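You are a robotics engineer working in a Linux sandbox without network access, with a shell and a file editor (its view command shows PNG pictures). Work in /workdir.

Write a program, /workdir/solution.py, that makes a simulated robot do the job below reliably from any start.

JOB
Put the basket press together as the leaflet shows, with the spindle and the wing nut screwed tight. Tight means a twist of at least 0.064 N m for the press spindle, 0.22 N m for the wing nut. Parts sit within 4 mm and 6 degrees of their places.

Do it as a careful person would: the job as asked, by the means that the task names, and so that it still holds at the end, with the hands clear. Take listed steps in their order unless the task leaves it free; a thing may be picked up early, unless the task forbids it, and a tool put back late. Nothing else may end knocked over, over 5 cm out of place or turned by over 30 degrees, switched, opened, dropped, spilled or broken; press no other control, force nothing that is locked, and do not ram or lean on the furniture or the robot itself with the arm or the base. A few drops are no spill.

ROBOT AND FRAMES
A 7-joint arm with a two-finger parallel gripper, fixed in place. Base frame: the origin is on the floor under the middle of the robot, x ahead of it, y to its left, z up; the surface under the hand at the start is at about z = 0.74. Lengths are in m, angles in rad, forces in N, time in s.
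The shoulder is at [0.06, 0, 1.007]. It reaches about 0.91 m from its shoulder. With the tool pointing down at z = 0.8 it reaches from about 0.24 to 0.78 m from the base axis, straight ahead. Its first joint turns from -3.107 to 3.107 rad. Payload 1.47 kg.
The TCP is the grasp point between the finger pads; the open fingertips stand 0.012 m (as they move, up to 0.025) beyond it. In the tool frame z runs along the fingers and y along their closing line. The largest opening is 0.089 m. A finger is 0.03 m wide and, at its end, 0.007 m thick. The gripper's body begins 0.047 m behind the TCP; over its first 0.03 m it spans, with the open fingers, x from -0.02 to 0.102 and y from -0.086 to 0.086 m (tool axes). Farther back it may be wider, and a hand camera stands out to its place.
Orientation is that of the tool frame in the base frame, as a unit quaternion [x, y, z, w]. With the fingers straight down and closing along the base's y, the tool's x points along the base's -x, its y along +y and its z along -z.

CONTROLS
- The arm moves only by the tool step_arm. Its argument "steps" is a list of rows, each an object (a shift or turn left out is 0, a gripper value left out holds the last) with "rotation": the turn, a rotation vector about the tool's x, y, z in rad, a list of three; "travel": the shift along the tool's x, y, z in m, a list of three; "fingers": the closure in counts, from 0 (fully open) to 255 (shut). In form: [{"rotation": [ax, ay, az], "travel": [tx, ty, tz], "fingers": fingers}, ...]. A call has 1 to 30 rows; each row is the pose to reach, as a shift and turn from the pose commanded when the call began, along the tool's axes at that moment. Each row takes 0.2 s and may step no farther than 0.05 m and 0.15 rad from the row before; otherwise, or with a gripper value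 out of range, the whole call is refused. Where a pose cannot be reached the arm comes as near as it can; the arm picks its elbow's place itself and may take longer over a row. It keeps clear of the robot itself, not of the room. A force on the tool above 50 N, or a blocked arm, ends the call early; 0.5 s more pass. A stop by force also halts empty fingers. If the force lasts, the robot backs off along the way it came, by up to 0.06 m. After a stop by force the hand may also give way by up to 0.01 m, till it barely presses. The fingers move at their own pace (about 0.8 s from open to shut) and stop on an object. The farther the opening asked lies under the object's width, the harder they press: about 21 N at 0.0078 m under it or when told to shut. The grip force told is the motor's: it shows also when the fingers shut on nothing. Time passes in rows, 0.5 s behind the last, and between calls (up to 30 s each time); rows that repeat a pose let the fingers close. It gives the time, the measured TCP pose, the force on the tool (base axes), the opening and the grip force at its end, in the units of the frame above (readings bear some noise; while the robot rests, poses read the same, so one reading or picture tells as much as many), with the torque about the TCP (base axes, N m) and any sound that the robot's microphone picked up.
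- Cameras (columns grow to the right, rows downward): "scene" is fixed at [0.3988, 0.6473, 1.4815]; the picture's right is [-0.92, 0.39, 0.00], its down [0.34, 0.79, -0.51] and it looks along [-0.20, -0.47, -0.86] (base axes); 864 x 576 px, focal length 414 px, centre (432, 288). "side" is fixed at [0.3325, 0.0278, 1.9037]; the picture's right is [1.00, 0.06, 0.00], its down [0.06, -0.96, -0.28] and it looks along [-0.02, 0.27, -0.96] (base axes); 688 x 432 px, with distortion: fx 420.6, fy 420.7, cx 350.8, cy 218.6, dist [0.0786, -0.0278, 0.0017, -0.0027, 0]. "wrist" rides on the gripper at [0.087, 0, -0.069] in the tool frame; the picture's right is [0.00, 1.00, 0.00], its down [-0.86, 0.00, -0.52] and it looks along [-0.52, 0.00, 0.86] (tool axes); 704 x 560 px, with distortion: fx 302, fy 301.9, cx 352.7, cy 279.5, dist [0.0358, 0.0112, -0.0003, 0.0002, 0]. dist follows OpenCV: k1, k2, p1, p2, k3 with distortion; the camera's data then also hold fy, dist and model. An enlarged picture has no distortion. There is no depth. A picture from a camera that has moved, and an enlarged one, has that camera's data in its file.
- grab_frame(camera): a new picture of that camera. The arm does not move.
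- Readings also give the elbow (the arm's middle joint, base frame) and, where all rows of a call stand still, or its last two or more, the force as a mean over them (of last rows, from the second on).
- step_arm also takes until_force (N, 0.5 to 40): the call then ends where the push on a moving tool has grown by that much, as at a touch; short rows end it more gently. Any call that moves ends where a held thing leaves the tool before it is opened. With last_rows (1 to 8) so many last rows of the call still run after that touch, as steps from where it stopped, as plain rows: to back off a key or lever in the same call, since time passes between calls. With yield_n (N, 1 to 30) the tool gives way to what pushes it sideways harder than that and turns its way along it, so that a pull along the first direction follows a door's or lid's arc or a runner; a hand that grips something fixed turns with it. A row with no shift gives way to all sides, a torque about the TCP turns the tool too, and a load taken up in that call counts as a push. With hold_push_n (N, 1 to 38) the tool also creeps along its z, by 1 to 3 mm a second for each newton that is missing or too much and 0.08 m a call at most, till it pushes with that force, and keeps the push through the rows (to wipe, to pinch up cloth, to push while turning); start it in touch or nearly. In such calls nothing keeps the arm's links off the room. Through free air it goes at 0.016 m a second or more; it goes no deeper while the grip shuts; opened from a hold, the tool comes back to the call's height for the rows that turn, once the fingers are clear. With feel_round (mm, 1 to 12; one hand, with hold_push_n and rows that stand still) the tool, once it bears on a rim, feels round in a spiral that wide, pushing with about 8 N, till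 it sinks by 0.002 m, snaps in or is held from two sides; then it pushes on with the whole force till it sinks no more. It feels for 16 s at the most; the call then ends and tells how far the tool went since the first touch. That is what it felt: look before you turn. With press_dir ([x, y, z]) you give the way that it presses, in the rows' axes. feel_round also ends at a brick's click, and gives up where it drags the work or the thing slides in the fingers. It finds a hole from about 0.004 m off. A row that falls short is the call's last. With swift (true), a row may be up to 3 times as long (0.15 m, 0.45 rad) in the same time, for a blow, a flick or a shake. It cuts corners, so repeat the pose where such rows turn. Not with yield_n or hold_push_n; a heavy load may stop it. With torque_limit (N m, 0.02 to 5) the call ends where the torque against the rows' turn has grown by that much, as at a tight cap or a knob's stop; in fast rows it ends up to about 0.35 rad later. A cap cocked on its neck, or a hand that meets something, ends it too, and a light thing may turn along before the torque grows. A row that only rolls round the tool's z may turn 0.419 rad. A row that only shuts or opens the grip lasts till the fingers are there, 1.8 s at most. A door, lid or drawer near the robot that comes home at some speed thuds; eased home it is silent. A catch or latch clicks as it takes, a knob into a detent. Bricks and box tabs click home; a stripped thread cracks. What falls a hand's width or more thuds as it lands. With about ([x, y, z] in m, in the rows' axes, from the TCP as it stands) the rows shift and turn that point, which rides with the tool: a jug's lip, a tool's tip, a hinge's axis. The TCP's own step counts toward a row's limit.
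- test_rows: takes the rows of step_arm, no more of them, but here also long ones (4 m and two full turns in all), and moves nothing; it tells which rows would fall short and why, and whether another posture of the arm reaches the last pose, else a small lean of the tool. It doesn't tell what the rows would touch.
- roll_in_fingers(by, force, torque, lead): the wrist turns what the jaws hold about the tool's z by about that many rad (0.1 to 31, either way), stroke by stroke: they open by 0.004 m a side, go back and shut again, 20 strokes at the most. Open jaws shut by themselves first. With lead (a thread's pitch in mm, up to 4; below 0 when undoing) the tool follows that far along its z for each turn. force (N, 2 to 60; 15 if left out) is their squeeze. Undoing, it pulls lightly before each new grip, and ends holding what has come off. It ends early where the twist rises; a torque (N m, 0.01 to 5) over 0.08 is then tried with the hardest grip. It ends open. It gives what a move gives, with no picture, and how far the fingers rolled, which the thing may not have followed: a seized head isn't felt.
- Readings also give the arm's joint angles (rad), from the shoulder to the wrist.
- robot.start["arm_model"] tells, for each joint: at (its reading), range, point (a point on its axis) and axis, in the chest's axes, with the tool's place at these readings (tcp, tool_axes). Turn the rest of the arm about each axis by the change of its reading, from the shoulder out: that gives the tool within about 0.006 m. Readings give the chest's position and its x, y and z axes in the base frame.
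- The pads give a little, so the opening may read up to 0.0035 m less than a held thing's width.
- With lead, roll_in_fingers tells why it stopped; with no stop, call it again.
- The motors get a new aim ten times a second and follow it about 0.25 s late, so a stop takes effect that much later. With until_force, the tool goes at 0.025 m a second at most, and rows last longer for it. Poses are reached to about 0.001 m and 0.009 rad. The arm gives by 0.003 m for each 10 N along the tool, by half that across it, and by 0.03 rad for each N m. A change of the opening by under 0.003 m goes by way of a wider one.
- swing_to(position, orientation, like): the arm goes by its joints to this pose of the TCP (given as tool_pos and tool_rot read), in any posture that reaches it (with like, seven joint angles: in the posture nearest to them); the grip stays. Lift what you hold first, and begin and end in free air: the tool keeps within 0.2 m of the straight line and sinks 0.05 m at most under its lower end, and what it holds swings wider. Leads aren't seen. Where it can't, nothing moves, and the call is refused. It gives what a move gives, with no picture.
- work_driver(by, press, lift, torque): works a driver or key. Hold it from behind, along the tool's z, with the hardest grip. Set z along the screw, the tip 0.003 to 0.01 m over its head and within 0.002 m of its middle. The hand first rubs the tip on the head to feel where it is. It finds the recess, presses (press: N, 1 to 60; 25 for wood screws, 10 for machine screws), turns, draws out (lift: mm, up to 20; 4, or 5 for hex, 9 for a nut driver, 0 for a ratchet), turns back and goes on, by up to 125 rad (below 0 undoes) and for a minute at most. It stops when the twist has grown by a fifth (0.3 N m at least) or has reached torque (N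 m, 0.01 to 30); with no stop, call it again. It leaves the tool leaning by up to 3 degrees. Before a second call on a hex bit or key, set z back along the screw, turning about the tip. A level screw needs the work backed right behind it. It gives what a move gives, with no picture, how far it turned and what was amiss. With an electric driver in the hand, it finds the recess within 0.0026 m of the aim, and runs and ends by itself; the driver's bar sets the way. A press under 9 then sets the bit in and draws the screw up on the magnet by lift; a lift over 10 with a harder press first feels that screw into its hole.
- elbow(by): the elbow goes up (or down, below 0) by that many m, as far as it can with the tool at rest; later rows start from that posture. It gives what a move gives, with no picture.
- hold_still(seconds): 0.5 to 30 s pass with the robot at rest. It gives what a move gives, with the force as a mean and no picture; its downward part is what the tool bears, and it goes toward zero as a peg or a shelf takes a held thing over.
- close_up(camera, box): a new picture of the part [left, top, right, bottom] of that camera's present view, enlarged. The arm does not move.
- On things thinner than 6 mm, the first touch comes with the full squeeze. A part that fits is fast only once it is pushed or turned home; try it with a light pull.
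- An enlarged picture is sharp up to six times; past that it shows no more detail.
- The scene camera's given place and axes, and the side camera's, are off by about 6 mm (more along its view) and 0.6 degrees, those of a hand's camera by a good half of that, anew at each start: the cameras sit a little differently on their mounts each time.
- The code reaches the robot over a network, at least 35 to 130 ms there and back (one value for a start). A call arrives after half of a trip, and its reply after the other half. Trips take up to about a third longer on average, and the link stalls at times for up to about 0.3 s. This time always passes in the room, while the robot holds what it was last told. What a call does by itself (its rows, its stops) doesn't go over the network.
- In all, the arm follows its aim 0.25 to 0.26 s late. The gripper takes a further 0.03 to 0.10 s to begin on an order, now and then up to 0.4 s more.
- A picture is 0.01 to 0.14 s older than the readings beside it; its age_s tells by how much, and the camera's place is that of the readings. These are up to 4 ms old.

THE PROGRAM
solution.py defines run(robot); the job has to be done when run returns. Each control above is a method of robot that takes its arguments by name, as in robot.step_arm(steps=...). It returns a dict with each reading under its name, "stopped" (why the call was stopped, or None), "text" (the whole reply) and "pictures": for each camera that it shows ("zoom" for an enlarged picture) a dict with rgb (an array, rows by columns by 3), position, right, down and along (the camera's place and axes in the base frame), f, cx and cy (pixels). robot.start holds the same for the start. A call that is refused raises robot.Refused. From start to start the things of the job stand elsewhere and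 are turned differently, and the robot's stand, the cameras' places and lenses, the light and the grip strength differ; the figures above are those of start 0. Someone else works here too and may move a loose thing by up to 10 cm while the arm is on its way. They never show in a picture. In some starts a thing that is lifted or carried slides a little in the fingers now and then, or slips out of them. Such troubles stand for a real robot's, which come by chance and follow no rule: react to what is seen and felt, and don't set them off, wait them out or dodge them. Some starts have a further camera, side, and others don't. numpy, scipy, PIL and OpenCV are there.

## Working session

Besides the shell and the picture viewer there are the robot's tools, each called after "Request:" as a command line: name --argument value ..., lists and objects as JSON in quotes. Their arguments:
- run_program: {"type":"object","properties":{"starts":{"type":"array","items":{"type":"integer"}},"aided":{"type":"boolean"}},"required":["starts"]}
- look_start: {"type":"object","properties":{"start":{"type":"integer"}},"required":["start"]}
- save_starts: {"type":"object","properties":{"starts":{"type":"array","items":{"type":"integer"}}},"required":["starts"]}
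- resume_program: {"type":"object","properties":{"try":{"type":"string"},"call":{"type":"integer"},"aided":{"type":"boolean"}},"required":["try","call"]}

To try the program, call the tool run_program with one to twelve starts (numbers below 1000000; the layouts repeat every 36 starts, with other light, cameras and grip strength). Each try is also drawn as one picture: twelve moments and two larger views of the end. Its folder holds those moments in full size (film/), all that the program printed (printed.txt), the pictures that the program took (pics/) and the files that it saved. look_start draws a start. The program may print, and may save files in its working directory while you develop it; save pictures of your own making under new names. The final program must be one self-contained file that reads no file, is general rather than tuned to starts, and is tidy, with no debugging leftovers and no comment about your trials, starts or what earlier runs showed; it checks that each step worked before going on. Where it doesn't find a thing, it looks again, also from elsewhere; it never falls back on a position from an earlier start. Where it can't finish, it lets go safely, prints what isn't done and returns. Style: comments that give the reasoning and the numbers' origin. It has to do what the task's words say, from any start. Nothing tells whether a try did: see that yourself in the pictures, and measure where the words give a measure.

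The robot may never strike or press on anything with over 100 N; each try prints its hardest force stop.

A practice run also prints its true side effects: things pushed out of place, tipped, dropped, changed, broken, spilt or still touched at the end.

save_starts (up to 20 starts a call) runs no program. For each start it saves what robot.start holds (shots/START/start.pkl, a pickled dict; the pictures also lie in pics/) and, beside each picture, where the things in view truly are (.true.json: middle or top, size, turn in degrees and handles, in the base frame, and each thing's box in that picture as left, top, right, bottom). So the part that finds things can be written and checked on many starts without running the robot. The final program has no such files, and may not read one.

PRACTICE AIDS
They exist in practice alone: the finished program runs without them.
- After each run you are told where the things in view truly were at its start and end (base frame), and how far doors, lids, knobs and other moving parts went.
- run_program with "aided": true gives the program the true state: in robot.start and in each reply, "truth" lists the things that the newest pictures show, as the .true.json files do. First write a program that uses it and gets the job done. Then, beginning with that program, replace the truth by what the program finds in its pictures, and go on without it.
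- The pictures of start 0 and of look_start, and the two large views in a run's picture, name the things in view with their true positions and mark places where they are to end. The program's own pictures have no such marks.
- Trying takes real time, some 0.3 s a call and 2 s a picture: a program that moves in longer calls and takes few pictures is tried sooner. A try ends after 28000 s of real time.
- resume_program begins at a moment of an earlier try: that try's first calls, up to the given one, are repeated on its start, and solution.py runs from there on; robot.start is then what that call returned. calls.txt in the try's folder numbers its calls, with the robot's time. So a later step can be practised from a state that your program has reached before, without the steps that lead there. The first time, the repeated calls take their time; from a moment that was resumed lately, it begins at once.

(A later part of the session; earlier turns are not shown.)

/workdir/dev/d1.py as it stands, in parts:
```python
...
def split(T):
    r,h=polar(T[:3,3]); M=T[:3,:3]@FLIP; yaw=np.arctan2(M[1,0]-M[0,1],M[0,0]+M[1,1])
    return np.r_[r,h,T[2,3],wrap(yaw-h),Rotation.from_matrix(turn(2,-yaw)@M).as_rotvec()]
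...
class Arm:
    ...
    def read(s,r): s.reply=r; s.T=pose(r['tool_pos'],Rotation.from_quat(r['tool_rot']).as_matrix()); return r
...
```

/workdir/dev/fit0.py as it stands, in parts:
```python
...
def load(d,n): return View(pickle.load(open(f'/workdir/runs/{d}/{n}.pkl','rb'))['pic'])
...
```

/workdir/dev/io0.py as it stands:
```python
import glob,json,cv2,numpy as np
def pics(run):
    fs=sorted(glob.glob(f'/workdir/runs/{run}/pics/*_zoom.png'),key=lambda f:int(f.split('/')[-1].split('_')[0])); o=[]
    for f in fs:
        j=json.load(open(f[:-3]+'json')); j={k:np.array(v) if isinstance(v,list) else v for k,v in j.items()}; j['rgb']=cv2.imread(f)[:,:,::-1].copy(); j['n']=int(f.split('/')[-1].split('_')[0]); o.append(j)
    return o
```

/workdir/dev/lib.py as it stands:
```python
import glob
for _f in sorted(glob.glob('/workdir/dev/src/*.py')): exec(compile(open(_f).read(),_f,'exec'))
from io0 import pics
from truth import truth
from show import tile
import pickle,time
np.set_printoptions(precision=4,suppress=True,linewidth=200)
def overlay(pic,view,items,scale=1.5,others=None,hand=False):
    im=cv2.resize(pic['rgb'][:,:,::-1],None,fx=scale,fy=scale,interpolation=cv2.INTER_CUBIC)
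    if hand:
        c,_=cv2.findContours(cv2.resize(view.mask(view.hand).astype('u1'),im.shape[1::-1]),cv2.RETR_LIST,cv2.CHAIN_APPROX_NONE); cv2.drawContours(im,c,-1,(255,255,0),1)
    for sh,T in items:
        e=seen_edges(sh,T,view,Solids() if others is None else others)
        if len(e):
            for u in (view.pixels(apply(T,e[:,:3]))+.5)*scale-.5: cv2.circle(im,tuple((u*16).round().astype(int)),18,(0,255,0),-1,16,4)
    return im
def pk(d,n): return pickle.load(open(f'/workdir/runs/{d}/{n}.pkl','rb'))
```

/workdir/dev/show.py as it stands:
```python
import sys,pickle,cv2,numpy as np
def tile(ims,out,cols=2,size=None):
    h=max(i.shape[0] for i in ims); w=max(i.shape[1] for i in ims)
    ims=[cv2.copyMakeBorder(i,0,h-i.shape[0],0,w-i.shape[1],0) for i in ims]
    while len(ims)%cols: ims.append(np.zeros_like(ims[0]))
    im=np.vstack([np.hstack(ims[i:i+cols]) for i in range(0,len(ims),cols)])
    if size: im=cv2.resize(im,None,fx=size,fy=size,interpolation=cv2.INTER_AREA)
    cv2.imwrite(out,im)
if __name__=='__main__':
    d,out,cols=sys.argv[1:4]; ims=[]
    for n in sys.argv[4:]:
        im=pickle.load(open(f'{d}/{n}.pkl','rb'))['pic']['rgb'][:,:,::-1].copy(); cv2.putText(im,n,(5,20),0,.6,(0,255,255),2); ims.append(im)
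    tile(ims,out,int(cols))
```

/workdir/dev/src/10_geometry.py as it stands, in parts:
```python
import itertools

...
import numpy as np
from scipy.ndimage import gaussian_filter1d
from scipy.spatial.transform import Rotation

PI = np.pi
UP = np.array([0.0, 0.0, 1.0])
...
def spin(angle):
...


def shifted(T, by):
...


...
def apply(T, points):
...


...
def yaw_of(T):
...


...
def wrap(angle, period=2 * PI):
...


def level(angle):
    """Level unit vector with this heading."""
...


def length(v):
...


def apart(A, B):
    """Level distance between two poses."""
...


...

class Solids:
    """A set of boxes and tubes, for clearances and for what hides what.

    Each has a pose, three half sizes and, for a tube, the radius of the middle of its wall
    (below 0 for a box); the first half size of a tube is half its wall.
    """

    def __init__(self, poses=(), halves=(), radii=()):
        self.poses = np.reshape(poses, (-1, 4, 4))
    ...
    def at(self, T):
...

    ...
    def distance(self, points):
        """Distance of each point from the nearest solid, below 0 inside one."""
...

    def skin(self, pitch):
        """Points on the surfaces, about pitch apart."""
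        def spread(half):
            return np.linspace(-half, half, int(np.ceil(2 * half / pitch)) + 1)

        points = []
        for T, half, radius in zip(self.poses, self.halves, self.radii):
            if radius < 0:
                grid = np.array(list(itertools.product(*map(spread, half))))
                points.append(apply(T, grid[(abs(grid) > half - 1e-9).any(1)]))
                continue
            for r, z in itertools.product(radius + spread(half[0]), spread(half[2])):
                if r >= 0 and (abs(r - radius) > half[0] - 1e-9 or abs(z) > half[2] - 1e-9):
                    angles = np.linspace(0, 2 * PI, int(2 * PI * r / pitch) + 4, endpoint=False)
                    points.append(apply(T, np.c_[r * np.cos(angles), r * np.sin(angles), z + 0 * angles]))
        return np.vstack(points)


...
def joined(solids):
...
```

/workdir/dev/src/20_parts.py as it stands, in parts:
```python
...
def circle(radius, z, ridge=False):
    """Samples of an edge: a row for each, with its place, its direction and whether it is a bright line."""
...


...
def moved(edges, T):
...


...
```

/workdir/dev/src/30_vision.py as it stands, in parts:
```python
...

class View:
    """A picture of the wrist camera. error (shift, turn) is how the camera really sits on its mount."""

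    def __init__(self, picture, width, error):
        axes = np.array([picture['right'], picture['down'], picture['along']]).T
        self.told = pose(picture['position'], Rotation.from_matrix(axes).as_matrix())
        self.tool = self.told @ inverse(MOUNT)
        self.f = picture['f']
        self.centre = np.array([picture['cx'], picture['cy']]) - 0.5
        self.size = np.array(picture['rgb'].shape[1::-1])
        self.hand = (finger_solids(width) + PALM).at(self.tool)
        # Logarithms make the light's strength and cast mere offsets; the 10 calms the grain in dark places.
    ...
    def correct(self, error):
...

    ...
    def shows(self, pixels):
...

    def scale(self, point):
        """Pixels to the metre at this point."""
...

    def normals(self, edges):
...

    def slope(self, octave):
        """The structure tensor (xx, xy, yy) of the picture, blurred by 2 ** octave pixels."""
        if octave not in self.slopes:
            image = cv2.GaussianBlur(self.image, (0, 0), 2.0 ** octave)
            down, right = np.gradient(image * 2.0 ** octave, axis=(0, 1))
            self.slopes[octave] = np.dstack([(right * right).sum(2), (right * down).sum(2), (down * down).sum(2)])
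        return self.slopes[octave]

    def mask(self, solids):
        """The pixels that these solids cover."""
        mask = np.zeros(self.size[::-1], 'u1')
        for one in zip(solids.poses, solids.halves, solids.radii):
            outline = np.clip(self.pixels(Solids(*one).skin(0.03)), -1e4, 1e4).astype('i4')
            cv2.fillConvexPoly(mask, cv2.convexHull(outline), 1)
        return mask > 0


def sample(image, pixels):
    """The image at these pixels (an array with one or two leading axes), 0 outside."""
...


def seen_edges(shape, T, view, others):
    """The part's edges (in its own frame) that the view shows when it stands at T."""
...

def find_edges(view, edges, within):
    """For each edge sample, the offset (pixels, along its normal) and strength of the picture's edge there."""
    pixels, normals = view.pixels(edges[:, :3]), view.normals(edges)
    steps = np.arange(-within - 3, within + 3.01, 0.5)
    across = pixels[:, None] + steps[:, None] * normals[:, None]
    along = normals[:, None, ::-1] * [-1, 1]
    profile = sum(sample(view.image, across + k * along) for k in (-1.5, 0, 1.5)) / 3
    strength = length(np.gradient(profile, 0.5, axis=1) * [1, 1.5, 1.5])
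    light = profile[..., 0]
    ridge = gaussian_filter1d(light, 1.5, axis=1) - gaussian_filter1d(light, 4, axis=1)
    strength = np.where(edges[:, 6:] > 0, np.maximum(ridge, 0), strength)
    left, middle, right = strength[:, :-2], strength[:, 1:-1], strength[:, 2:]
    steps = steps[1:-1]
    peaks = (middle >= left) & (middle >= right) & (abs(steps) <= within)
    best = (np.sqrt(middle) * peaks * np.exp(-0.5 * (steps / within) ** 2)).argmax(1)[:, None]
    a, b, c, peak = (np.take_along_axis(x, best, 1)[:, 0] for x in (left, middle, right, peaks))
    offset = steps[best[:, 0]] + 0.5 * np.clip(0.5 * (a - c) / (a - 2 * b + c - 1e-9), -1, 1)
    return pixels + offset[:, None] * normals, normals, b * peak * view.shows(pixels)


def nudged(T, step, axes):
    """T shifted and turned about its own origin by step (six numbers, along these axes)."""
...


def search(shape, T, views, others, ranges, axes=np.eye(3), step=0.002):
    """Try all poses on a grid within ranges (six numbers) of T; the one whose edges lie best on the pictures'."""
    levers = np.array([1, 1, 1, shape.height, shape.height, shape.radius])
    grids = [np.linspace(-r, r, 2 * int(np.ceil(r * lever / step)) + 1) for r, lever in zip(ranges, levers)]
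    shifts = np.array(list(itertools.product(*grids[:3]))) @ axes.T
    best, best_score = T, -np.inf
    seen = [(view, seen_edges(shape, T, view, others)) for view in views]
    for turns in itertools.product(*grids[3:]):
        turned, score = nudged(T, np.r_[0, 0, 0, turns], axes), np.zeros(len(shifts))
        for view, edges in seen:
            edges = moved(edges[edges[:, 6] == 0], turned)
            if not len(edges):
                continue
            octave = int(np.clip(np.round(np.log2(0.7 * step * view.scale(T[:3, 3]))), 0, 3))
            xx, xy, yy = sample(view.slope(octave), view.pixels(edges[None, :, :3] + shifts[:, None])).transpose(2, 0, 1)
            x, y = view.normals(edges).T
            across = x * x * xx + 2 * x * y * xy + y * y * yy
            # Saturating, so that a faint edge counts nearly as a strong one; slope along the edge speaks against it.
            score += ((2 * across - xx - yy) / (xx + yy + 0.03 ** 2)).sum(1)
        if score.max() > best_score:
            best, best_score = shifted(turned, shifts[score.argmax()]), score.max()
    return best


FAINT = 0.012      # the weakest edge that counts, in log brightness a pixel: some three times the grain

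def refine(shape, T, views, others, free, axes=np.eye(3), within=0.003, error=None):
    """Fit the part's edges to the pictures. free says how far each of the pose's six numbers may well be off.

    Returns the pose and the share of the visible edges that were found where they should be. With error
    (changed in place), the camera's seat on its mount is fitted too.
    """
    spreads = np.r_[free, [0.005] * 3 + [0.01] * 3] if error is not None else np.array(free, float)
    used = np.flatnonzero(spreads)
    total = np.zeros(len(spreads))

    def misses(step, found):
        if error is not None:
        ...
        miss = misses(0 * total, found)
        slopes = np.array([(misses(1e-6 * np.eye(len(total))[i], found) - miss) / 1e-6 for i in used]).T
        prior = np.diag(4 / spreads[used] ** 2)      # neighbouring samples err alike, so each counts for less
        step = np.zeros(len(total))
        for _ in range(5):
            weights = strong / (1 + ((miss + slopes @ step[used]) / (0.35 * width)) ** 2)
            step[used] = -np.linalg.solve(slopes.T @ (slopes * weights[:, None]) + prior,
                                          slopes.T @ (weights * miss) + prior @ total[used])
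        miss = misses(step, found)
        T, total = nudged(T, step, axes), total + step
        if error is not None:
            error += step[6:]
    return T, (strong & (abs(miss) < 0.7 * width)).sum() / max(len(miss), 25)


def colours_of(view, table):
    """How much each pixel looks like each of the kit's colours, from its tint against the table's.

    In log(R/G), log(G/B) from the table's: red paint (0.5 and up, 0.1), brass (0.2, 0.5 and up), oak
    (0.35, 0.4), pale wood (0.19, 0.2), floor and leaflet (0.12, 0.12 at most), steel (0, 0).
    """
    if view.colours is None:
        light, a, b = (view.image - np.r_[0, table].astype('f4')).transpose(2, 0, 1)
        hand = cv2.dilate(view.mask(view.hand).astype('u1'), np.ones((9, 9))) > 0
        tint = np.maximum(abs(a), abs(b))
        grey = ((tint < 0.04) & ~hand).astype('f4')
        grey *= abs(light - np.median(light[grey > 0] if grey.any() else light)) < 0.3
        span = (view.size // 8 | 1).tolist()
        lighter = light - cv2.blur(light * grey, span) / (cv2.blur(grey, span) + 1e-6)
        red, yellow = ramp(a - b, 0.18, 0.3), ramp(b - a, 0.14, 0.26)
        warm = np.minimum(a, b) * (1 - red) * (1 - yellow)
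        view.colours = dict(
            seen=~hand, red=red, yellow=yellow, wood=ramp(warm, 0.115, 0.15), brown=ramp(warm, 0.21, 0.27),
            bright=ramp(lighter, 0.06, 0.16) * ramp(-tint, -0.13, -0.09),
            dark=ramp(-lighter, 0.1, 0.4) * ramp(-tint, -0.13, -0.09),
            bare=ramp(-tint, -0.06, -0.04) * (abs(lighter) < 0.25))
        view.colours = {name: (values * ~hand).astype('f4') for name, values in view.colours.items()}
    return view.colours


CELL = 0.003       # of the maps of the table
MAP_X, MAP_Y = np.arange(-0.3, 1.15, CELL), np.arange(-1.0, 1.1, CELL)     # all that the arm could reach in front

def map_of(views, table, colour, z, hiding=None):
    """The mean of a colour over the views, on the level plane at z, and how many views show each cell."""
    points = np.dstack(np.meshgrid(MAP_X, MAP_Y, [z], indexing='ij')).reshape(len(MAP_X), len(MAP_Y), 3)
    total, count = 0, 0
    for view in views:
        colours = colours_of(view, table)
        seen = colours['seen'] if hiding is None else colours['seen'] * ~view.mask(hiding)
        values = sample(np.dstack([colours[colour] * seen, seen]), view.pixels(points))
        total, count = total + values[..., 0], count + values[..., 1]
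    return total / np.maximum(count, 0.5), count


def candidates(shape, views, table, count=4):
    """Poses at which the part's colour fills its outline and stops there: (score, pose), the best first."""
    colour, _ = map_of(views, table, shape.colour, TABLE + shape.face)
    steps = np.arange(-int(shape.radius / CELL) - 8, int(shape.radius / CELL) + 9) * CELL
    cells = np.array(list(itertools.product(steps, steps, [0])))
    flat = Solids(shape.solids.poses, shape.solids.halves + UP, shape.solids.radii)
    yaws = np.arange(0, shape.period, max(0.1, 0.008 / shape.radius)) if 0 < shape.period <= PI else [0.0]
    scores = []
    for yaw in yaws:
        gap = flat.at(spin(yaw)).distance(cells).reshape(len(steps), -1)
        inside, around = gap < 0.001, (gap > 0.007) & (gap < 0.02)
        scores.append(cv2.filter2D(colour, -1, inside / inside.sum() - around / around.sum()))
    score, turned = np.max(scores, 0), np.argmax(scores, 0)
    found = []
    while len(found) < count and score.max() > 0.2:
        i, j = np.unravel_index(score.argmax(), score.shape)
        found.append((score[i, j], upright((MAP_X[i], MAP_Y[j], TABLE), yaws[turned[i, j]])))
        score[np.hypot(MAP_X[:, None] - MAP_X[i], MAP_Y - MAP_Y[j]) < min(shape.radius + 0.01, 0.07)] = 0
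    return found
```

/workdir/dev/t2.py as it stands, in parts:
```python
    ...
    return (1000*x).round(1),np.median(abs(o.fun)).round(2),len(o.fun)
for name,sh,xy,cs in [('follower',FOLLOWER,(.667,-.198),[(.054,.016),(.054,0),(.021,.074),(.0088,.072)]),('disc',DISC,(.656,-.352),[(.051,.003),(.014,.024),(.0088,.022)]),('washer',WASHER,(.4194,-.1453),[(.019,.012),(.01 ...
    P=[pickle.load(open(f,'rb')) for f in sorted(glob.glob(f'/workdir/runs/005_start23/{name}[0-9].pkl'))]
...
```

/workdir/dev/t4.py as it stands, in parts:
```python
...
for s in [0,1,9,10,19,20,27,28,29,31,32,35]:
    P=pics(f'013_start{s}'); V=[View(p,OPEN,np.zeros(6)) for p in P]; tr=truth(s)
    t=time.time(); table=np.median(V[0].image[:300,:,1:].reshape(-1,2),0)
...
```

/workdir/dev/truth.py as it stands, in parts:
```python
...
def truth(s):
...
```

```bash
cd /workdir/dev; python3 - <<'EOF'
s=open('src/30_vision.py').read()
s=s.replace("""            self.slopes[octave] = np.dstack([(right * right).sum(2), (right * down).sum(2), (down * down).sum(2)])
""","""            tensor = np.dstack([(right * right).sum(2), (right * down).sum(2), (down * down).sum(2)])
            self.slopes[octave] = cv2.GaussianBlur(tensor, (0, 0), 0.7 * 2.0 ** octave)
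""")
s=s.replace("""            edges = moved(edges[edges[:, 6] == 0], turned)
            if not len(edges):
                continue
""","""            edges = moved(edges, turned)
""")
s=s.replace("""    seen = [(view, seen_edges(shape, T, view, others)) for view in views]
    for turns in""","""    seen = [(view, edges[::1 + len(edges) // 400]) for view, edges in edges_in(views, shape, T, others)]
    for turns in""")
s=s.replace("""            seen = [(view, seen_edges(shape, T, view, others)) for view in views]
            seen = [(view, edges) for view, edges in seen if len(edges)]
""","""            seen = edges_in(views, shape, T, others)
""")
s=s.replace("""def find_edges(view""","""def edges_in(views, shape, T, others):
    \"\"\"Pairs of a view and the edges that it shows, for the views that show any.\"\"\"
    seen = [(view, seen_edges(shape, T, view, others)) for view in views]
    return [(view, edges) for view, edges in seen if len(edges)]


def find_edges(view""")
s=s.replace("""def map_of(views, table, colour, z, hiding=None):""","""def map_of(views, table, colour, z, hiding):""")
s=s.replace("""        seen = colours['seen'] if hiding is None else colours['seen'] * ~view.mask(hiding)
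""","""        seen = colours['seen'] * ~view.mask(hiding, 3)
""")
s=s.replace("""def candidates(shape, views, table, count=4):""","""def candidates(shape, views, table, hiding, count=4):""")
s=s.replace("colour, _ = map_of(views, table, shape.colour, TABLE + shape.face)","colour = map_of(views, table, shape.colour, TABLE + shape.face, hiding)")
s=s.replace("""    return total / np.maximum(count, 0.5), count
""","""    return total / np.maximum(count, 0.5)
""")
s=s.replace('''"""The mean of a colour over the views, on the level plane at z, and how many views show each cell."""''','''"""The mean of a colour over the views, on the level plane at z, where the hiding solids don't cover it."""''')
s=s.replace("""    def mask(self, solids):
        \"\"\"The pixels that these solids cover.\"\"\"
        mask = np.zeros(self.size[::-1], 'u1')
        for one in zip(solids.poses, solids.halves, solids.radii):
            outline = np.clip(self.pixels(Solids(*one).skin(0.03)), -1e4, 1e4).astype('i4')
            cv2.fillConvexPoly(mask, cv2.convexHull(outline), 1)
        return mask > 0
""","""    def mask(self, solids, grown):
        \"\"\"The pixels that these solids cover, and so many more all round.\"\"\"
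        mask = np.zeros(self.size[::-1], 'u1')
        for corners in solids.corners():
            if ((corners - self.eye) @ self.camera[:3, 2]).min() > 0:
                cv2.fillConvexPoly(mask, cv2.convexHull(np.clip(self.pixels(corners), -1e4, 1e4).astype('i4')), 1)
        return cv2.dilate(mask, np.ones((2 * grown + 1,) * 2)) > 0
""")
s=s.replace("hand = cv2.dilate(view.mask(view.hand).astype('u1'), np.ones((9, 9))) > 0","hand = view.mask(view.hand, 4)")
open('src/30_vision.py','w').write(s)
s=open('src/10_geometry.py').read()
s=s.replace("""    def skin(self, pitch):""","""    def corners(self):
        \"\"\"For each solid, the points that span its hull.\"\"\"
        for T, half, radius in zip(self.poses, self.halves, self.radii):
            yield apply(T, CUBE * half if radius < 0 else DRUM * [radius + half[0], radius + half[0], half[2]])

    def skin(self, pitch):""")
s=s.replace("""class Solids:""","""CUBE = np.array(list(itertools.product((-1, 1), repeat=3)))
DRUM = np.array([level(k * PI / 8) + z * UP for k in range(16) for z in (-1, 1)])


class Solids:""")
s=s.replace("from scipy.ndimage import gaussian_filter1d\n","from scipy.ndimage import distance_transform_edt, gaussian_filter1d, map_coordinates\nfrom scipy.optimize import least_squares\n")
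open('src/10_geometry.py','w').write(s)
s=open('lib.py').read()
s=s.replace("view.mask(view.hand)","view.mask(view.hand,0)")
open('lib.py','w').write(s)
EOF
cat > src/40_bench.py <<'EOF'


# ---------------------------------------------------------------------------
# What stands where
# ---------------------------------------------------------------------------

class Thing:
    """A part, the rack or the stand. seat is its pose in its base (a thing, the arm, or None for the table)."""

    def __init__(self, name, shape):
        self.name, self.shape = name, shape
        self.base = self.seat = None

    @property
    def known(self):
        return self.seat is not None and (not isinstance(self.base, Thing) or self.base.known)

    @property
    def pose(self):
        return self.seat if self.base is None else self.base.pose @ self.seat

    def put(self, seat, base=None):
        self.seat, self.base = seat, base


SURE = 0.5         # a part is there if this share of its edges is found; on an empty place it is about 0.2
VOXEL = 5 * CELL


class Bench:
    """All that is known of the table: the kit, and the room that other things take up."""

    def __init__(self):
        self.pan, self.rack, self.stand = Thing('pan', PAN), Thing('rack', RACK), Thing('stand', STAND)
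        self.disc, self.hoop = Thing('drain disc', DISC), Thing('hoop', HOOP)
        self.follower, self.spindle = Thing('follower', FOLLOWER), Thing('spindle', SPINDLE)
        self.washer, self.nut = Thing('washer', WASHER), Thing('wing nut', NUT)
        self.blocks = [Thing('block', BLOCK) for _ in range(2)]
        self.staves = [Thing('stave', STAVE) for _ in RACK_HOLES]
        for stave, hole in zip(self.staves, RACK_HOLES):
            stave.put(pose((*hole, RACK_FLOOR)), self.rack)
        self.spindle.put(pose(STAND_FLOOR * UP), self.stand)
        # Large things first: once they are found, their colour can't be taken for a smaller one's.
        self.things = [self.pan, self.rack, self.follower, self.stand, self.hoop, self.disc, self.nut, self.washer,
                       *self.blocks, self.spindle, *self.staves]
        self.tint = self.table = self.room = None

    def within(self, thing):
        return [other for other in self.things if other.base is thing]

    def solids(self, *but):
        return joined(thing.shape.solids.at(thing.pose) for thing in self.things
                      if thing.known and thing not in but and thing.base not in but)

    def whole(self, thing):
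        """The shape of a thing with all that it holds."""
        shape = copy.copy(thing.shape)
        for part in self.within(thing):
            shape.solids = shape.solids + part.shape.solids.at(part.seat)
            shape.edges = np.vstack([shape.edges, moved(part.shape.edges, part.seat)])
            shape.flanks = [*shape.flanks, *[(radius, bottom + part.seat[2, 3], top + part.seat[2, 3])
                                             for radius, bottom, top in part.shape.flanks]]
        return shape

    def fit(self, thing, T, views, within, rise=0.0):
        """The best pose near T of a thing that stands on the table, and the share of its edges found there."""
        shape, others = self.whole(thing), self.solids(thing)
        seen = edges_in(views, shape, T, others)
        views = [view for view, _ in sorted(seen, key=lambda pair: -len(pair[1]) * pair[0].scale(T[:3, 3]))[:3]]
        turns = min(within / shape.radius, shape.period / 2)
        T = search(shape, T, views, others, [within, within, 0, 0, 0, turns])
        if rise:
            T = search(shape, T, views, others, [0.006, 0.006, rise, 0, 0, 0])
        return refine(shape, T, views, others, [0.004, 0.004, rise, 0, 0, turns])

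    def turn_pan(self, T, views):
        """The pan at T, turned so that the sockets fit and the spout is where the pictures are red."""
        shape, others = self.whole(self.pan), self.solids(self.pan)
        T = search(shape, T, views, others, [0.012, 0.012, 0, 0, 0, 0], step=0.003)
        T = search(shape, T, views, others, [0.003, 0.003, 0, 0, 0, PI / 12], step=0.003)
        spout = list(itertools.product((0.112, 0.118), (-0.008, 0, 0.008), [0.052]))
        return max((T @ spin(k * PI / 6) for k in range(12)), key=lambda T: sum(
            sample(colours_of(view, self.tint)['red'], view.pixels(apply(T, spout))).sum() for view in views))

    def spot(self, thing, views):
        """Look for a thing all over these views. Sets its pose and tells whether it was found."""
        others, best = self.solids(thing), 0
        for score, T in candidates(thing.shape, views, self.tint, others):
            if thing is self.pan:
                T = self.turn_pan(T, views)
            T, support = self.fit(thing, T, views, 0.01)
            if support > SURE and support + score > best and others.distance(apply(T, thing.shape.skin)).min() > -0.004:
                best = support + score
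                thing.put(T)
        return best > 0

    def calibrate(self, views):
        """How the camera sits on its mount: so that views from all sides agree on the pan."""
        first, marks = self.pan.pose, PAN.edges[::12, :3]
        fits = [(view, *self.fit(self.pan, first, [view], 0.02, rise=0.016)) for view in views]
        fits = [(view, view.pixels(apply(T, marks))) for view, T, support in fits if support > SURE]
        if len(fits) < 4:
            return None

        def placed(x):
            return nudged(first, np.r_[x[6:8], 0, 0, 0, x[8]], np.eye(3))

        def misses(x):
            for view in views:
                view.correct(x[:6])
            return np.concatenate([view.pixels(apply(placed(x), marks)) - pixels for view, pixels in fits]).ravel()

        x = least_squares(misses, np.zeros(9), x_scale=0.01, loss='soft_l1').x
        error = x[:6].copy()
        T, support = refine(PAN, placed(x), [view for view, _ in fits], Solids(), [0.003, 0.003, 0, 0, 0, 0.03],
                            error=error)
        for view in views:
            view.correct(error)
        self.pan.put(T)
        return error if support > SURE else None

    def take_tint(self, views):
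        """The table's tint, from all round the pan."""
        around = apply(self.pan.pose, np.vstack([circle(radius, 0)[:, :3] for radius in (0.14, 0.16, 0.18)]))
        pixels = [(view, view.pixels(around)) for view in views]
        self.tint = np.median(np.vstack([sample(view.image, u)[view.shows(u), 1:] for view, u in pixels]), 0)
        for view in views:
            view.colours = None

    def map_room(self, views):
        """Whatever stands on the table and is no part of the kit: the room through which no view sees either."""
        kit = self.solids()
        heights = TABLE + np.arange(0.005, 0.45, VOXEL)
        voxels = np.stack(np.meshgrid(MAP_X[::5], MAP_Y[::5], heights, indexing='ij'), -1)
        free, bare = False, False
        for view in views:
            colours = colours_of(view, self.tint)
            table = cv2.medianBlur((colours['bare'] > 0.5).astype('u1'), 9)      # drops seams and grain
            clear = np.maximum(table, view.mask(kit, int(0.012 * view.scale(self.pan.pose[:3, 3]))) * colours['seen'])
            pixels = view.pixels(voxels.reshape(len(voxels), -1, 3))
            free = free | (sample(clear.astype('f4'), pixels) > 0.5).reshape(voxels.shape[:3])
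        bare = map_of(views, self.tint, 'bare', TABLE, kit)[::5, ::5] > 0.5
        _, labels = cv2.connectedComponents(cv2.morphologyEx(bare.astype('u1'), cv2.MORPH_OPEN, np.ones((3, 3))))
        cells = np.argwhere(labels == np.bincount(labels[labels > 0]).argmax())
        top = np.zeros(bare.shape, 'u1')
        cv2.fillConvexPoly(top, cv2.boxPoints(cv2.minAreaRect(cells[:, ::-1].astype('f4'))).round().astype('i4'), 1)
        # The outermost 4 cm are left out, lest the floor beyond the edge be taken for a thing on the table.
        taken = np.logical_and.accumulate(~free, 2) & (distance_transform_edt(top) * VOXEL > 0.04)[..., None]
        self.room = (distance_transform_edt(~taken) - 0.5) * VOXEL
        self.table = distance_transform_edt(top * free[..., 0]) * VOXEL

    def room_at(self, points):
        """How far these points are from things that are no part of the kit."""
        return map_coordinates(self.room, ((points - [MAP_X[0], MAP_Y[0], TABLE + 0.005]) / VOXEL).T,
                               order=1, mode='nearest')
EOF
sed -i 's/^import itertools$/import copy\nimport itertools/' src/10_geometry.py
cat > t5.py <<'EOF'
from lib import *
import sys
ims=[]; ims2=[]
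for s in map(int,sys.argv[1:]):
    P=pics(f'013_start{s}'); V=[View(p,OPEN,np.zeros(6)) for p in P]; tr=truth(s)
    t=time.time(); b=Bench(); b.tint=np.median(V[0].image[:300,:,1:].reshape(-1,2),0)
    assert b.spot(b.pan,V[:1]); b.take_tint(V); b.spot(b.pan,V[5:6]); t1=time.time()-t
    err=b.calibrate(V); print(s,b.tint,(1000*err).round(1),round(np.degrees(wrap(yaw_of(b.pan.pose)-np.radians(tr['pan'][0,2]))),1),round(t1,1),round(time.time()-t,1))
    o=''
    for th in b.things[1:10]:
        ok=b.spot(th,V); o+=f' {th.name[:4]}:'
        if not ok: o+='MISSING'; continue
        o+=f'{b.fit(th,th.pose,V,.002)[1]:.2f}'
        k=th.name.split()[-1]
        if k in tr: o+=f'({1000*length(tr[k][0,:2]-th.pose[:2,3]):.1f})'
    print('   ',o, 'staves',round(1000*max(min(length(tr['stave'][:,:2]-st.pose[:2,3])) for st in b.staves),1) if b.rack.known else None,round(time.time()-t,1))
    b.map_room(V); print('    room',round(time.time()-t,1))
    pickle.dump((b.tint,err,[t.seat for t in b.things],b.room,b.table),open(f'/tmp/bench{s}.pkl','wb'))
    h=(b.room<0).sum(2); im=np.dstack([np.clip(b.table*3000,0,255),(b.table>0)*80,np.clip(h*10+60*(h>0),0,255)]).astype('u1'); im=cv2.resize(im,None,fx=5,fy=5,interpolation=cv2.INTER_NEAREST)
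    for th in b.things:
        if th.known:
            for p in apply(th.pose,th.shape.skin): im[int((p[0]-MAP_X[0])/CELL+2),int((p[1]-MAP_Y[0])/CELL+2)]=255
    im=im[::-1,::-1].copy(); cv2.putText(im,str(s),(5,30),0,1,(0,255,255),2); ims.append(im)
tile(ims,'a.jpg',4,.7)
EOF
python3 t5.py 0 1 9 10 19 20 27 28 29 31 32 35
```

```text
0 [-0.0624 -0.128 ] [1.8 1.1 6.1 0.5 0.  4.4] 0.3 0.9 3.0
     rack:0.83 foll:0.90(1.2) stan:0.96 hoop:0.73(0.9) drai:0.98(2.3) wing:0.87 wash:0.87 bloc:0.99 bloc:0.95 staves 1.3 15.7
    room 16.1
1 [-0.0013  0.0211] [ 4.8  2.   1.7 -3.5 -5.6  3.7] -0.4 1.1 3.8
     rack:0.76 foll:0.83(1.6) stan:0.93 hoop:0.67(0.5) drai:0.98(2.2) wing:0.79 wash:0.70 bloc:0.89 bloc:0.96 staves 1.9 18.9
    room 19.4
9 [-0.0669 -0.0739] [ 1.2  1.3 -1.9  2.1 -1.2 -2.9] 0.2 0.8 2.8
     rack:0.82 foll:0.88(1.2) stan:0.94 hoop:0.63(1.7) drai:0.99(0.4) wing:0.74 wash:0.80 bloc:0.96 bloc:0.98 staves 1.7 15.8
    room 16.3
10 [-0.0536 -0.108 ] [ 2.6  2.7 -2.4 -0.5  5.1 -0. ] -0.3 0.8 3.0
     rack:0.79 foll:0.76(1.3) stan:0.89 hoop:0.67(1.6) drai:0.94(0.6) wing:0.69 wash:0.80 bloc:0.97 bloc:0.94 staves 1.4 15.7
    room 16.2
19 [-0.0194 -0.0032] [ 1.8  0.3 -2.  -3.7  3.  -3.4] 0.1 1.1 3.4
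     rack:0.83 foll:0.68(1.1) stan:0.91 hoop:0.55(0.8) drai:0.93(1.7) wing:0.78 wash:0.87 bloc:0.74 bloc:0.71 staves 0.8 16.6
    room 16.9
20 [ 0.0064 -0.0345] [-0.1  1.8  4.   3.8  0.9 -0.5] 0.1 0.8 2.7
     rack:0.82 foll:0.89(0.9) stan:0.98 hoop:0.73(0.9) drai:0.97(1.5) wing:0.85 wash:0.92 bloc:0.96 bloc:0.99 staves 1.3 16.9
    room 17.3
27 [-0.0707 -0.1142] [ 0.3  1.2 -0.6 -2.9 -2.1 -0.4] 0.1 0.8 3.2
     rack:0.84 foll:0.76(0.4) stan:0.92 hoop:0.67(1.1) drai:0.97(1.0) wing:0.70 wash:0.79 bloc:0.99 bloc:0.96 staves 1.2 17.7
    room 18.2
28 [-0.0229 -0.0478] [-1.3 -0.5 -2.9 -7.1 -7.4 -1.8] 0.0 0.8 3.2
     rack:0.77 foll:0.80(1.3) stan:0.98 hoop:0.64(0.6) drai:0.97(1.9) wing:0.73 wash:0.74 bloc:0.98 bloc:0.90 staves 1.1 16.9
    room 17.3
29 [-0.0217 -0.0583] [-1.8  1.6  4.8 -0.7  1.2  1.8] -0.1 0.8 2.8
     rack:0.83 foll:0.84(0.2) stan:0.94 hoop:0.67(0.8) drai:0.95(0.4) wing:0.74 wash:0.85 bloc:0.99 bloc:0.99 staves 1.0 15.3
    room 15.6
31 [-0.0301 -0.0336] [-2.5  0.4 -4.8 -4.1 -3.2 -3.1] -179.7 0.9 3.5
     rack:0.84 foll:0.89(1.2) stan:0.90 hoop:0.82(0.4) drai:0.99(1.9) wing:0.92 wash:0.85 bloc:0.91 bloc:0.99 staves 0.9 19.1
    room 19.5
32 [ 0.0082 -0.0311] [ 1.2  0.2 -6.5  0.3 -3.8 -1.5] -0.1 1.0 3.9
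     rack:0.89 foll:0.85(1.7) stan:0.95 hoop:0.73(0.8) drai:0.97(1.4) wing:0.78 wash:0.96 bloc:0.99 bloc:0.98 staves 1.6 21.0
    room 21.4
35 [ 0.0216 -0.0227] [  0.5  -1.2 -11.3   5.3  -5.5  -3.1] -0.1 1.0 3.9
     rack:0.77 foll:0.86(1.4) stan:0.97 hoop:0.79(1.1) drai:0.98(1.5) wing:0.90 wash:0.84 bloc:0.99 bloc:0.96 staves 1.3 20.1
    room 20.6
```

View /workdir/dev/a.jpg

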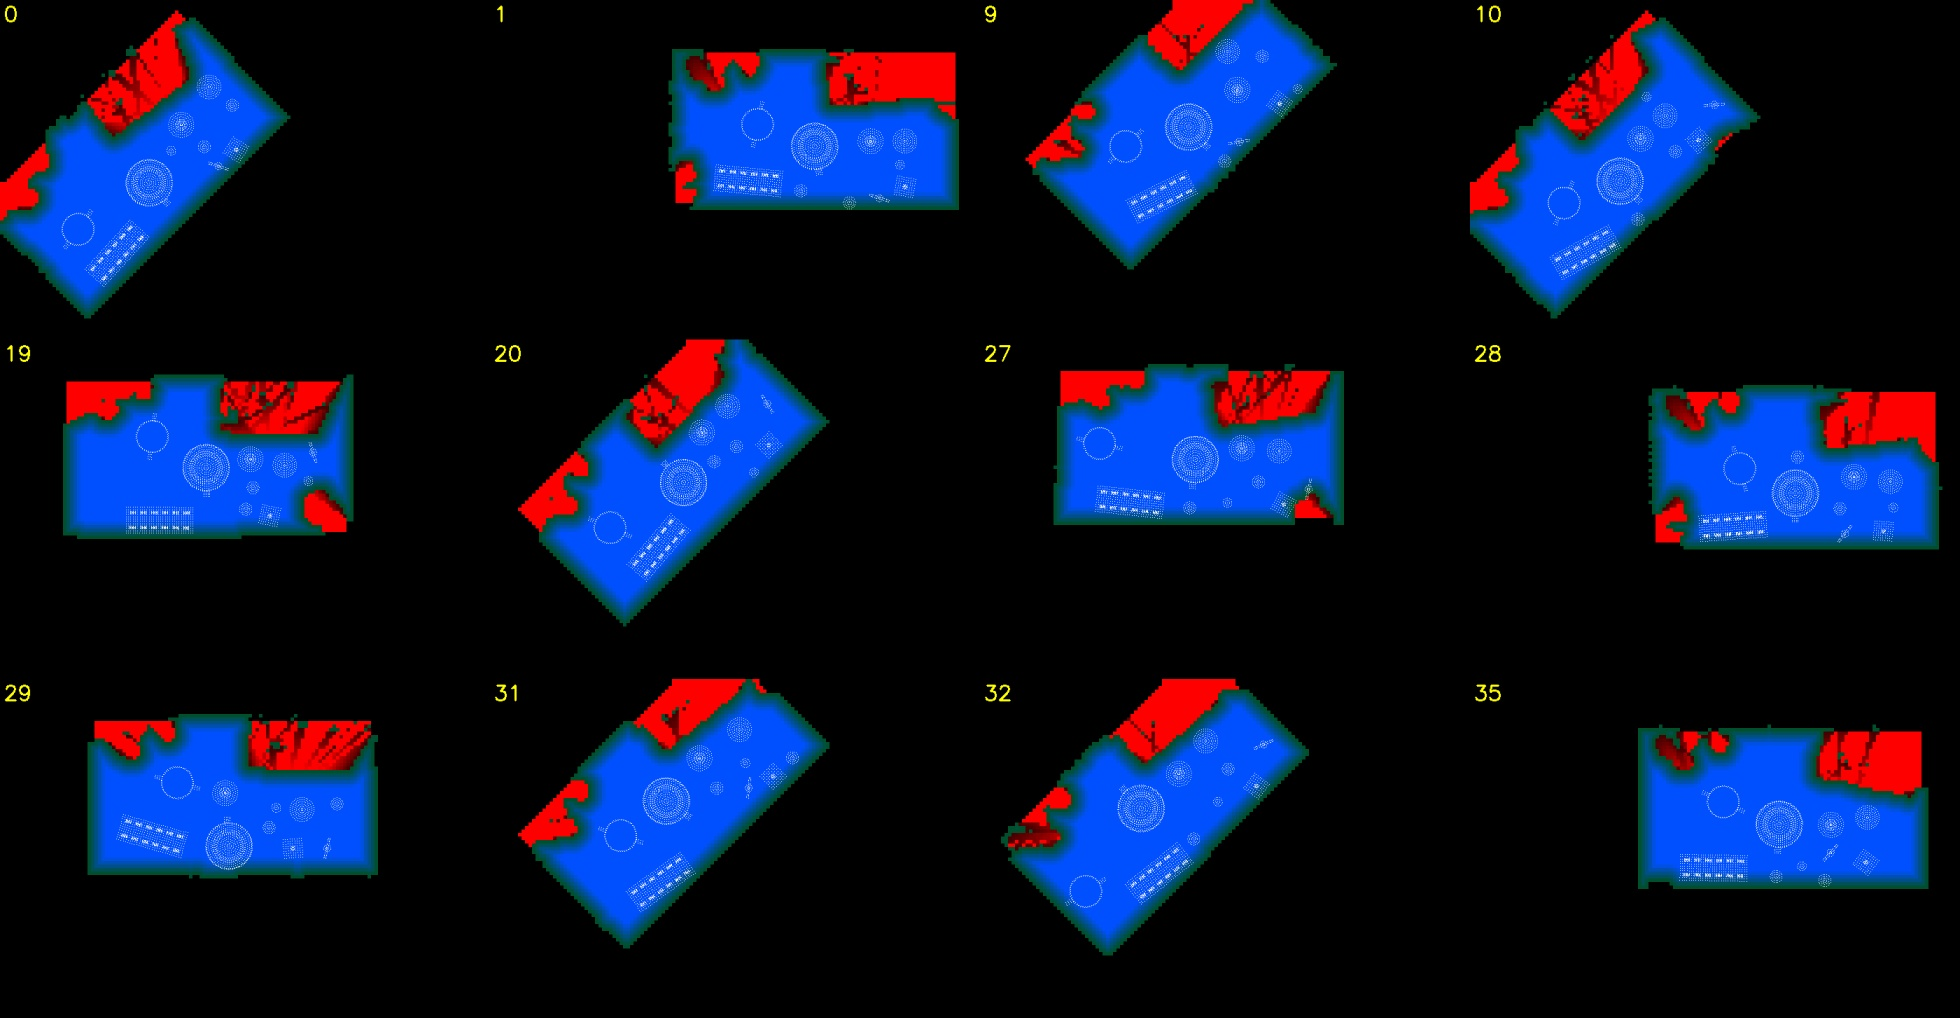

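```bash
cd /workdir/dev; python3 - <<'EOF'
s=open('src/40_bench.py').read()
old=s[s.index("    def turn_pan"):s.index("    def spot")]
new='''    def by_spout(self, T, views):
        """The pan looks the same every 30 degrees but for its spout: turn T to where that shows red."""
        spout = list(itertools.product((0.112, 0.118), (-0.008, 0, 0.008), [0.052]))
        return max((T @ spin(k * PI / 6) for k in range(12)), key=lambda T: sum(
            sample(colours_of(view, self.tint)['red'], view.pixels(apply(T, spout))).sum() for view in views))

'''
s=s.replace(old,new)
s=s.replace("""            if thing is self.pan:
                T = self.turn_pan(T, views)
            T, support = self.fit(thing, T, views, 0.01)
""","""            T, support = self.fit(thing, T, views, 0.01)
            if thing is self.pan:
                T = search(PAN, T, views, others, [0.002, 0.002, 0, 0, 0, PI / 12])
                T, support = self.fit(thing, self.by_spout(T, views), views, 0.004)
""")
s=s.replace("        self.pan.put(T)\n        return error","        self.pan.put(self.by_spout(T, views))\n        return error")
s=s.replace("free, bare = False, False","free, seen = False, False")
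s=s.replace("""            free = free | (sample(clear.astype('f4'), pixels) > 0.5).reshape(voxels.shape[:3])
""","""            free = free | (sample(clear.astype('f4'), pixels) > 0.5).reshape(voxels.shape[:3])
            seen = seen | (sample(colours['seen'], view.pixels(voxels[:, :, 0])) > 0.5)
""")
s=s.replace("(distance_transform_edt(top) * VOXEL > 0.04)[..., None]","(seen & (distance_transform_edt(top) * VOXEL > 0.04))[..., None]")
open('src/40_bench.py','w').write(s)
EOF
cat > t6.py <<'EOF'
from lib import *
import sys
for s in map(int,sys.argv[1:]):
    P=pics(f'013_start{s}'); tint,err,seats,_,_=pickle.load(open(f'/tmp/bench{s}.pkl','rb')); V=[View(p,OPEN,err) for p in P]
    b=Bench(); b.tint=tint; print(s)
    for th,seat in zip(b.things[:10],seats):
        t=time.time(); o=''
        for sc,T in candidates(th.shape,V,tint,b.solids(th)):
            T,q=b.fit(th,T,V,.01); o+=f" {'*' if apart(T,seat)<.01 else ''}{sc:.2f}/{q:.2f}"
        e=[b.fit(th,shifted(seat,d),V[1:4],.006)[1] for d in ([.09,0,0],[0,.09,0],[-.07,-.07,0],[.02,0,0])]
        th.put(seat); print('  ',th.name[:5],o,' empty',np.round(e,2),round(time.time()-t,1))
EOF
python3 t6.py 19 31 10
```

```text
19
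   pan  *0.86/0.97 0.28/0.19 0.27/0.19 0.26/0.21  empty [0.2  0.2  0.23 0.33] 2.1
   rack  *0.48/0.84 0.35/0.21 0.35/0.43 0.33/0.21  empty [0.23 0.59 0.27 0.51] 10.6
   follo  *0.75/0.69 0.70/0.41 0.28/0.12 0.27/0.20  empty [0.3  0.34 0.32 0.27] 0.9
   stand  *0.75/0.90 0.33/0.18 0.31/0.33 0.30/0.27  empty [0.21 0.43 0.23 0.58] 1.3
   hoop  *0.84/0.55 0.30/0.31 0.30/0.24 0.28/0.18  empty [0.21 0.09 0.23 0.43] 1.8
   drain  *0.79/0.93 0.63/0.05 0.51/0.23 0.46/0.33  empty [0.3  0.4  0.29 0.46] 0.4
   wing   *0.72/0.79 0.44/0.44 0.40/0.34 0.38/0.36  empty [0.21 0.19 0.16 0.43] 0.8
   washe  *0.89/0.85 0.79/0.35 0.74/0.38 0.73/0.16  empty [0.09 0.18 0.2  0.4 ] 0.3
   block  *0.84/0.73 0.83/0.71 0.36/0.45 0.24/0.38  empty [0.29 0.15 0.57 0.37] 0.5
   block  *0.83/0.71 0.36/0.45 0.24/0.38  empty [0.49 0.17 0.54 0.39] 0.5
31
   pan  *0.86/0.98 0.28/0.20 0.27/0.22 0.24/0.21  empty [0.23 0.22 0.23 0.32] 1.5
   rack  *0.71/0.84 0.50/0.48 0.49/0.54 0.35/0.21  empty [0.27 0.24 0.28 0.43] 10.8
   follo  *0.90/0.88 0.69/0.42 0.40/0.40 0.33/0.36  empty [0.21 0.2  0.27 0.27] 0.6
   stand  *0.69/0.91 0.47/0.42 0.36/0.20 0.35/0.53  empty [0.31 0.33 0.23 0.62] 1.0
   hoop  *0.80/0.81 0.33/0.38 0.28/0.24 0.27/0.29  empty [0.12 0.15 0.21 0.38] 1.7
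   drain  *0.74/0.99 0.59/0.21 0.50/0.29 0.49/0.33  empty [0.24 0.19 0.13 0.43] 0.4
   wing   *0.80/0.92 0.49/0.31 0.47/0.51 0.47/0.46  empty [0.2  0.22 0.15 0.49] 1.0
   washe  *0.88/0.84 0.74/0.42 0.60/0.46 0.59/0.52  empty [0.41 0.25 0.5  0.38] 0.3
   block  *0.92/0.93 0.83/1.00 0.45/0.43 0.33/0.49  empty [0.12 0.25 0.1  0.35] 0.4
   block  *0.83/1.00 0.45/0.43 0.33/0.49 0.33/0.42  empty [0.32 0.22 0.11 0.37] 0.5
10
   pan  *0.87/0.74 0.27/0.19 0.26/0.17 0.24/0.20  empty [0.18 0.19 0.21 0.28] 1.6
   rack  *0.61/0.78 0.45/0.52 0.43/0.43 0.33/0.20  empty [0.25 0.25 0.26 0.41] 10.2
   follo  *0.90/0.76 0.59/0.32 0.42/0.38 0.29/0.23  empty [0.22 0.15 0.25 0.31] 1.1
   stand  *0.67/0.89 0.54/0.28 0.34/0.11 0.32/0.19  empty [0.33 0.25 0.39 0.49] 1.7
   hoop  *0.84/0.67 0.29/0.25 0.25/0.18 0.24/0.25  empty [0.15 0.11 0.18 0.41] 2.5
   drain  *0.76/0.94 0.52/0.28 0.51/0.02 0.39/0.25  empty [0.13 0.2  0.23 0.41] 0.6
   wing   *0.78/0.69 0.63/0.24 0.59/0.61 0.46/0.38  empty [0.16 0.26 0.05 0.21] 1.2
   washe  *0.89/0.80 0.67/0.36 0.63/0.51 0.60/0.59  empty [0.33 0.28 0.67 0.38] 0.5
   block  0.79/0.94 *0.77/0.97 0.54/0.54 0.24/0.57  empty [0.31 0.22 0.31 0.31] 0.7
   block  *0.79/0.94 0.54/0.54 0.24/0.57  empty [0.23 0.26 0.08 0.33] 0.6
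```

```bash
cd /workdir/dev; python3 - <<'EOF'
s=open('src/30_vision.py').read()
old=s[s.index("def search("):s.index("FAINT = ")]
new='''def agreement(view, edges, shifts, octave):
    """For each shift and edge sample, how well the picture has an edge of that direction there (-1 to 1).

    It saturates, so a faint edge counts nearly as a strong one, and grain or clutter gives 0 on average.
    """
    xx, xy, yy = sample(view.slope(octave), view.pixels(edges[None, :, :3] + shifts[:, None])).transpose(2, 0, 1)
    x, y = view.normals(edges).T
    return (2 * (x * x * xx + 2 * x * y * xy + y * y * yy) - xx - yy) / (xx + yy + (2 * FAINT) ** 2)


def search(shape, T, views, others, ranges, axes=np.eye(3), step=0.002):
    """Try all poses on a grid within ranges (six numbers) of T; the one whose edges lie best on the pictures'."""
    levers = np.array([1, 1, 1, shape.height, shape.height, shape.radius])
    grids = [np.linspace(-r, r, 2 * int(np.ceil(r * lever / step)) + 1) for r, lever in zip(ranges, levers)]
    shifts = np.array(list(itertools.product(*grids[:3]))) @ axes.T
    seen = [(view, edges[::1 + len(edges) // 400]) for view, edges in edges_in(views, shape, T, others)]
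    best, best_score = T, 0
    for turns in itertools.product(*grids[3:]):
        turned, score = nudged(T, np.r_[0, 0, 0, turns], axes), np.zeros(len(shifts))
        for view, edges in seen:
            octave = int(np.clip(np.round(np.log2(0.6 * step * view.scale(T[:3, 3]))), 0, 3))
            score += agreement(view, moved(edges, turned), shifts, octave).sum(1)
        if score.max() > best_score:
            best, best_score = shifted(turned, shifts[score.argmax()]), score.max()
    return best


def support_of(seen, T):
    """How well the pictures bear out the edges seen of a part at T: 0 for none, 1 for all of them."""
    scores = [agreement(view, moved(edges, T), np.zeros((1, 3)), int(view.scale(T[:3, 3]) > 2500))[0]
              for view, edges in seen]
    return sum(score.sum() for score in scores) / max(25, sum(map(len, scores)))


'''
s=s.replace(old,new)
f=s[s.index("FAINT = "):s.index("def refine")]
s=s.replace(f,'')
s=s.replace("class View:",f.rstrip()+"\n\n\nclass View:")
s=s.replace("""        miss = misses(step, found)
        T, total""","""        T, total""")
s=s.replace("return T, (strong & (abs(miss) < 0.7 * width)).sum() / max(len(miss), 25)","return T, support_of(seen, T)")
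s=s.replace("Returns the pose and the share of the visible edges that were found where they should be.","Returns the pose and its support.")
open('src/30_vision.py','w').write(s)
EOF
python3 t6.py 19 31 10; python3 -m cProfile -s cumtime t6.py 10 | head -40 | tail -26
```

```text
19
   pan  *0.86/0.93 0.28/0.09 0.27/0.12 0.26/0.08  empty [-0.1  -0.04 -0.09  0.33] 2.6
   rack  *0.48/0.62 0.35/-0.02 0.35/0.28 0.33/0.06  empty [0.05 0.43 0.13 0.25] 12.6
   follo  *0.75/0.78 0.70/0.31 0.28/0.06 0.27/0.12  empty [-0.19 -0.11 -0.1   0.31] 1.2
   stand  *0.75/0.76 0.33/0.08 0.31/0.14 0.30/0.11  empty [-0.09  0.17  0.12  0.45] 1.7
   hoop  *0.84/0.82 0.30/0.15 0.30/0.07 0.28/0.13  empty [-0.09 -0.15  0.01  0.44] 2.4
   drain  *0.79/0.81 0.63/0.06 0.51/0.22 0.46/0.06  empty [ 0.06 -0.02  0.15  0.1 ] 0.6
   wing   *0.72/0.75 0.44/0.15 0.40/0.14 0.38/0.01  empty [0.14 0.05 0.07 0.01] 1.2
   washe  *0.89/0.90 0.79/0.68 0.74/0.18 0.73/0.48  empty [-0.02  0.06  0.25  0.14] 0.5
   block  *0.84/0.88 0.83/0.90 0.36/0.40 0.24/0.12  empty [-0.11  0.1   0.38  0.34] 0.7
   block  *0.83/0.90 0.36/0.40 0.24/0.12  empty [ 0.25  0.08 -0.2   0.26] 0.6
31
   pan  *0.86/0.93 0.28/0.10 0.27/0.12 0.24/0.10  empty [-0.08 -0.07 -0.1   0.32] 2.1
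   rack  *0.71/0.64 0.50/0.43 0.49/0.44 0.35/0.00  empty [0.16 0.13 0.1  0.29] 13.3
   follo  *0.90/0.87 0.69/0.36 0.40/0.13 0.33/0.26  empty [-0.12 -0.05 -0.22  0.34] 0.8
   stand  *0.69/0.74 0.47/0.21 0.36/0.12 0.35/0.30  empty [0.06 0.11 0.11 0.33] 1.4
   hoop  *0.80/0.78 0.33/0.32 0.28/0.13 0.27/0.06  empty [-0.12 -0.14 -0.08  0.59] 2.3
   drain  *0.74/0.81 0.59/0.17 0.50/0.07 0.49/-0.06  empty [0.08 0.   0.08 0.12] 0.5
   wing   *0.80/0.76 0.49/0.16 0.47/0.36 0.47/0.13  empty [0.04 0.07 0.02 0.08] 1.3
   washe  *0.88/0.91 0.74/0.29 0.60/0.39 0.59/0.39  empty [-0.19  0.07  0.35  0.11] 0.5
   block  *0.92/0.83 0.83/0.91 0.45/0.34 0.33/0.22  empty [ 0.02 -0.09  0.12  0.29] 0.6
   block  *0.83/0.91 0.45/0.34 0.33/0.22 0.33/0.42  empty [0.01 0.05 0.11 0.27] 0.8
10
   pan  *0.87/0.75 0.27/0.11 0.26/0.06 0.24/0.08  empty [-0.09 -0.08 -0.13  0.39] 2.5
   rack  *0.61/0.63 0.45/0.43 0.43/0.31 0.33/0.03  empty [0.15 0.14 0.2  0.27] 12.8
   follo  *0.90/0.80 0.59/0.25 0.42/0.33 0.29/0.08  empty [0.02 0.01 0.11 0.38] 1.0
   stand  *0.67/0.75 0.54/0.15 0.34/0.05 0.32/0.09  empty [0.04 0.12 0.17 0.25] 2.0
   hoop  *0.84/0.80 0.29/0.07 0.25/0.07 0.24/0.11  empty [-0.08 -0.11 -0.05  0.49] 2.7
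   drain  *0.76/0.84 0.52/0.11 0.51/-0.01 0.39/0.03  empty [0.09 0.11 0.08 0.09] 0.6
   wing   *0.78/0.69 0.63/0.24 0.59/0.16 0.46/0.14  empty [0.03 0.06 0.02 0.01] 1.1
   washe  *0.89/0.92 0.67/0.30 0.63/0.33 0.60/0.38  empty [-0.04 -0.21  0.19  0.16] 0.5
   block  0.79/0.86 *0.77/0.93 0.54/0.44 0.24/0.51  empty [0.16 0.07 0.11 0.35] 0.6
   block  *0.79/0.86 0.54/0.44 0.24/0.51  empty [0.1  0.12 0.   0.23] 0.6

   ncalls  tottime  percall  cumtime  percall filename:lineno(function)
    534/1    0.007    0.000   26.341   26.341 {built-in method builtins.exec}
        1    0.003    0.003   26.341   26.341 t6.py:1(<module>)
       79    0.003    0.000   20.502    0.260 40_bench.py:65(fit)
      316    0.004    0.000   15.522    0.049 30_vision.py:80(edges_in)
     1017    0.040    0.000   15.519    0.015 30_vision.py:71(seen_edges)
      884    0.923    0.001   14.627    0.017 10_geometry.py:127(hide)
    26543    4.344    0.000   13.620    0.001 10_geometry.py:115(distance)
       79    0.123    0.002    9.577    0.121 30_vision.py:145(refine)
   149619    9.070    0.000    9.070    0.000 {method 'reduce' of 'numpy.ufunc' objects}
    28096    0.029    0.000    6.078    0.000 {method 'max' of 'numpy.ndarray' objects}
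    28096    0.015    0.000    6.049    0.000 _methods.py:41(_amax)
       79    0.033    0.000    5.762    0.073 30_vision.py:121(search)
       10    0.193    0.019    4.823    0.482 30_vision.py:227(candidates)
    51437    0.087    0.000    3.252    0.000 10_geometry.py:70(length)
    51437    0.673    0.000    3.155    0.000 _linalg.py:2623(norm)
     1238    0.582    0.000    2.194    0.002 30_vision.py:111(agreement)
       10    0.147    0.015    2.117    0.212 30_vision.py:215(map_of)
    16819    1.954    0.000    1.954    0.000 30_vision.py:31(pixels)
       72    0.004    0.000    1.940    0.027 __init__.py:1(<module>)
      100    1.937    0.019    1.937    0.019 {filter2D}
     1335    0.387    0.000    1.877    0.001 30_vision.py:86(find_edges)
     5323    0.030    0.000    1.247    0.000 30_vision.py:64(sample)
     5323    1.115    0.000    1.115    0.000 {remap}
    651/1    0.005    0.000    0.788    0.788 <frozen importlib._bootstrap>:1349(_find_and_load)
```

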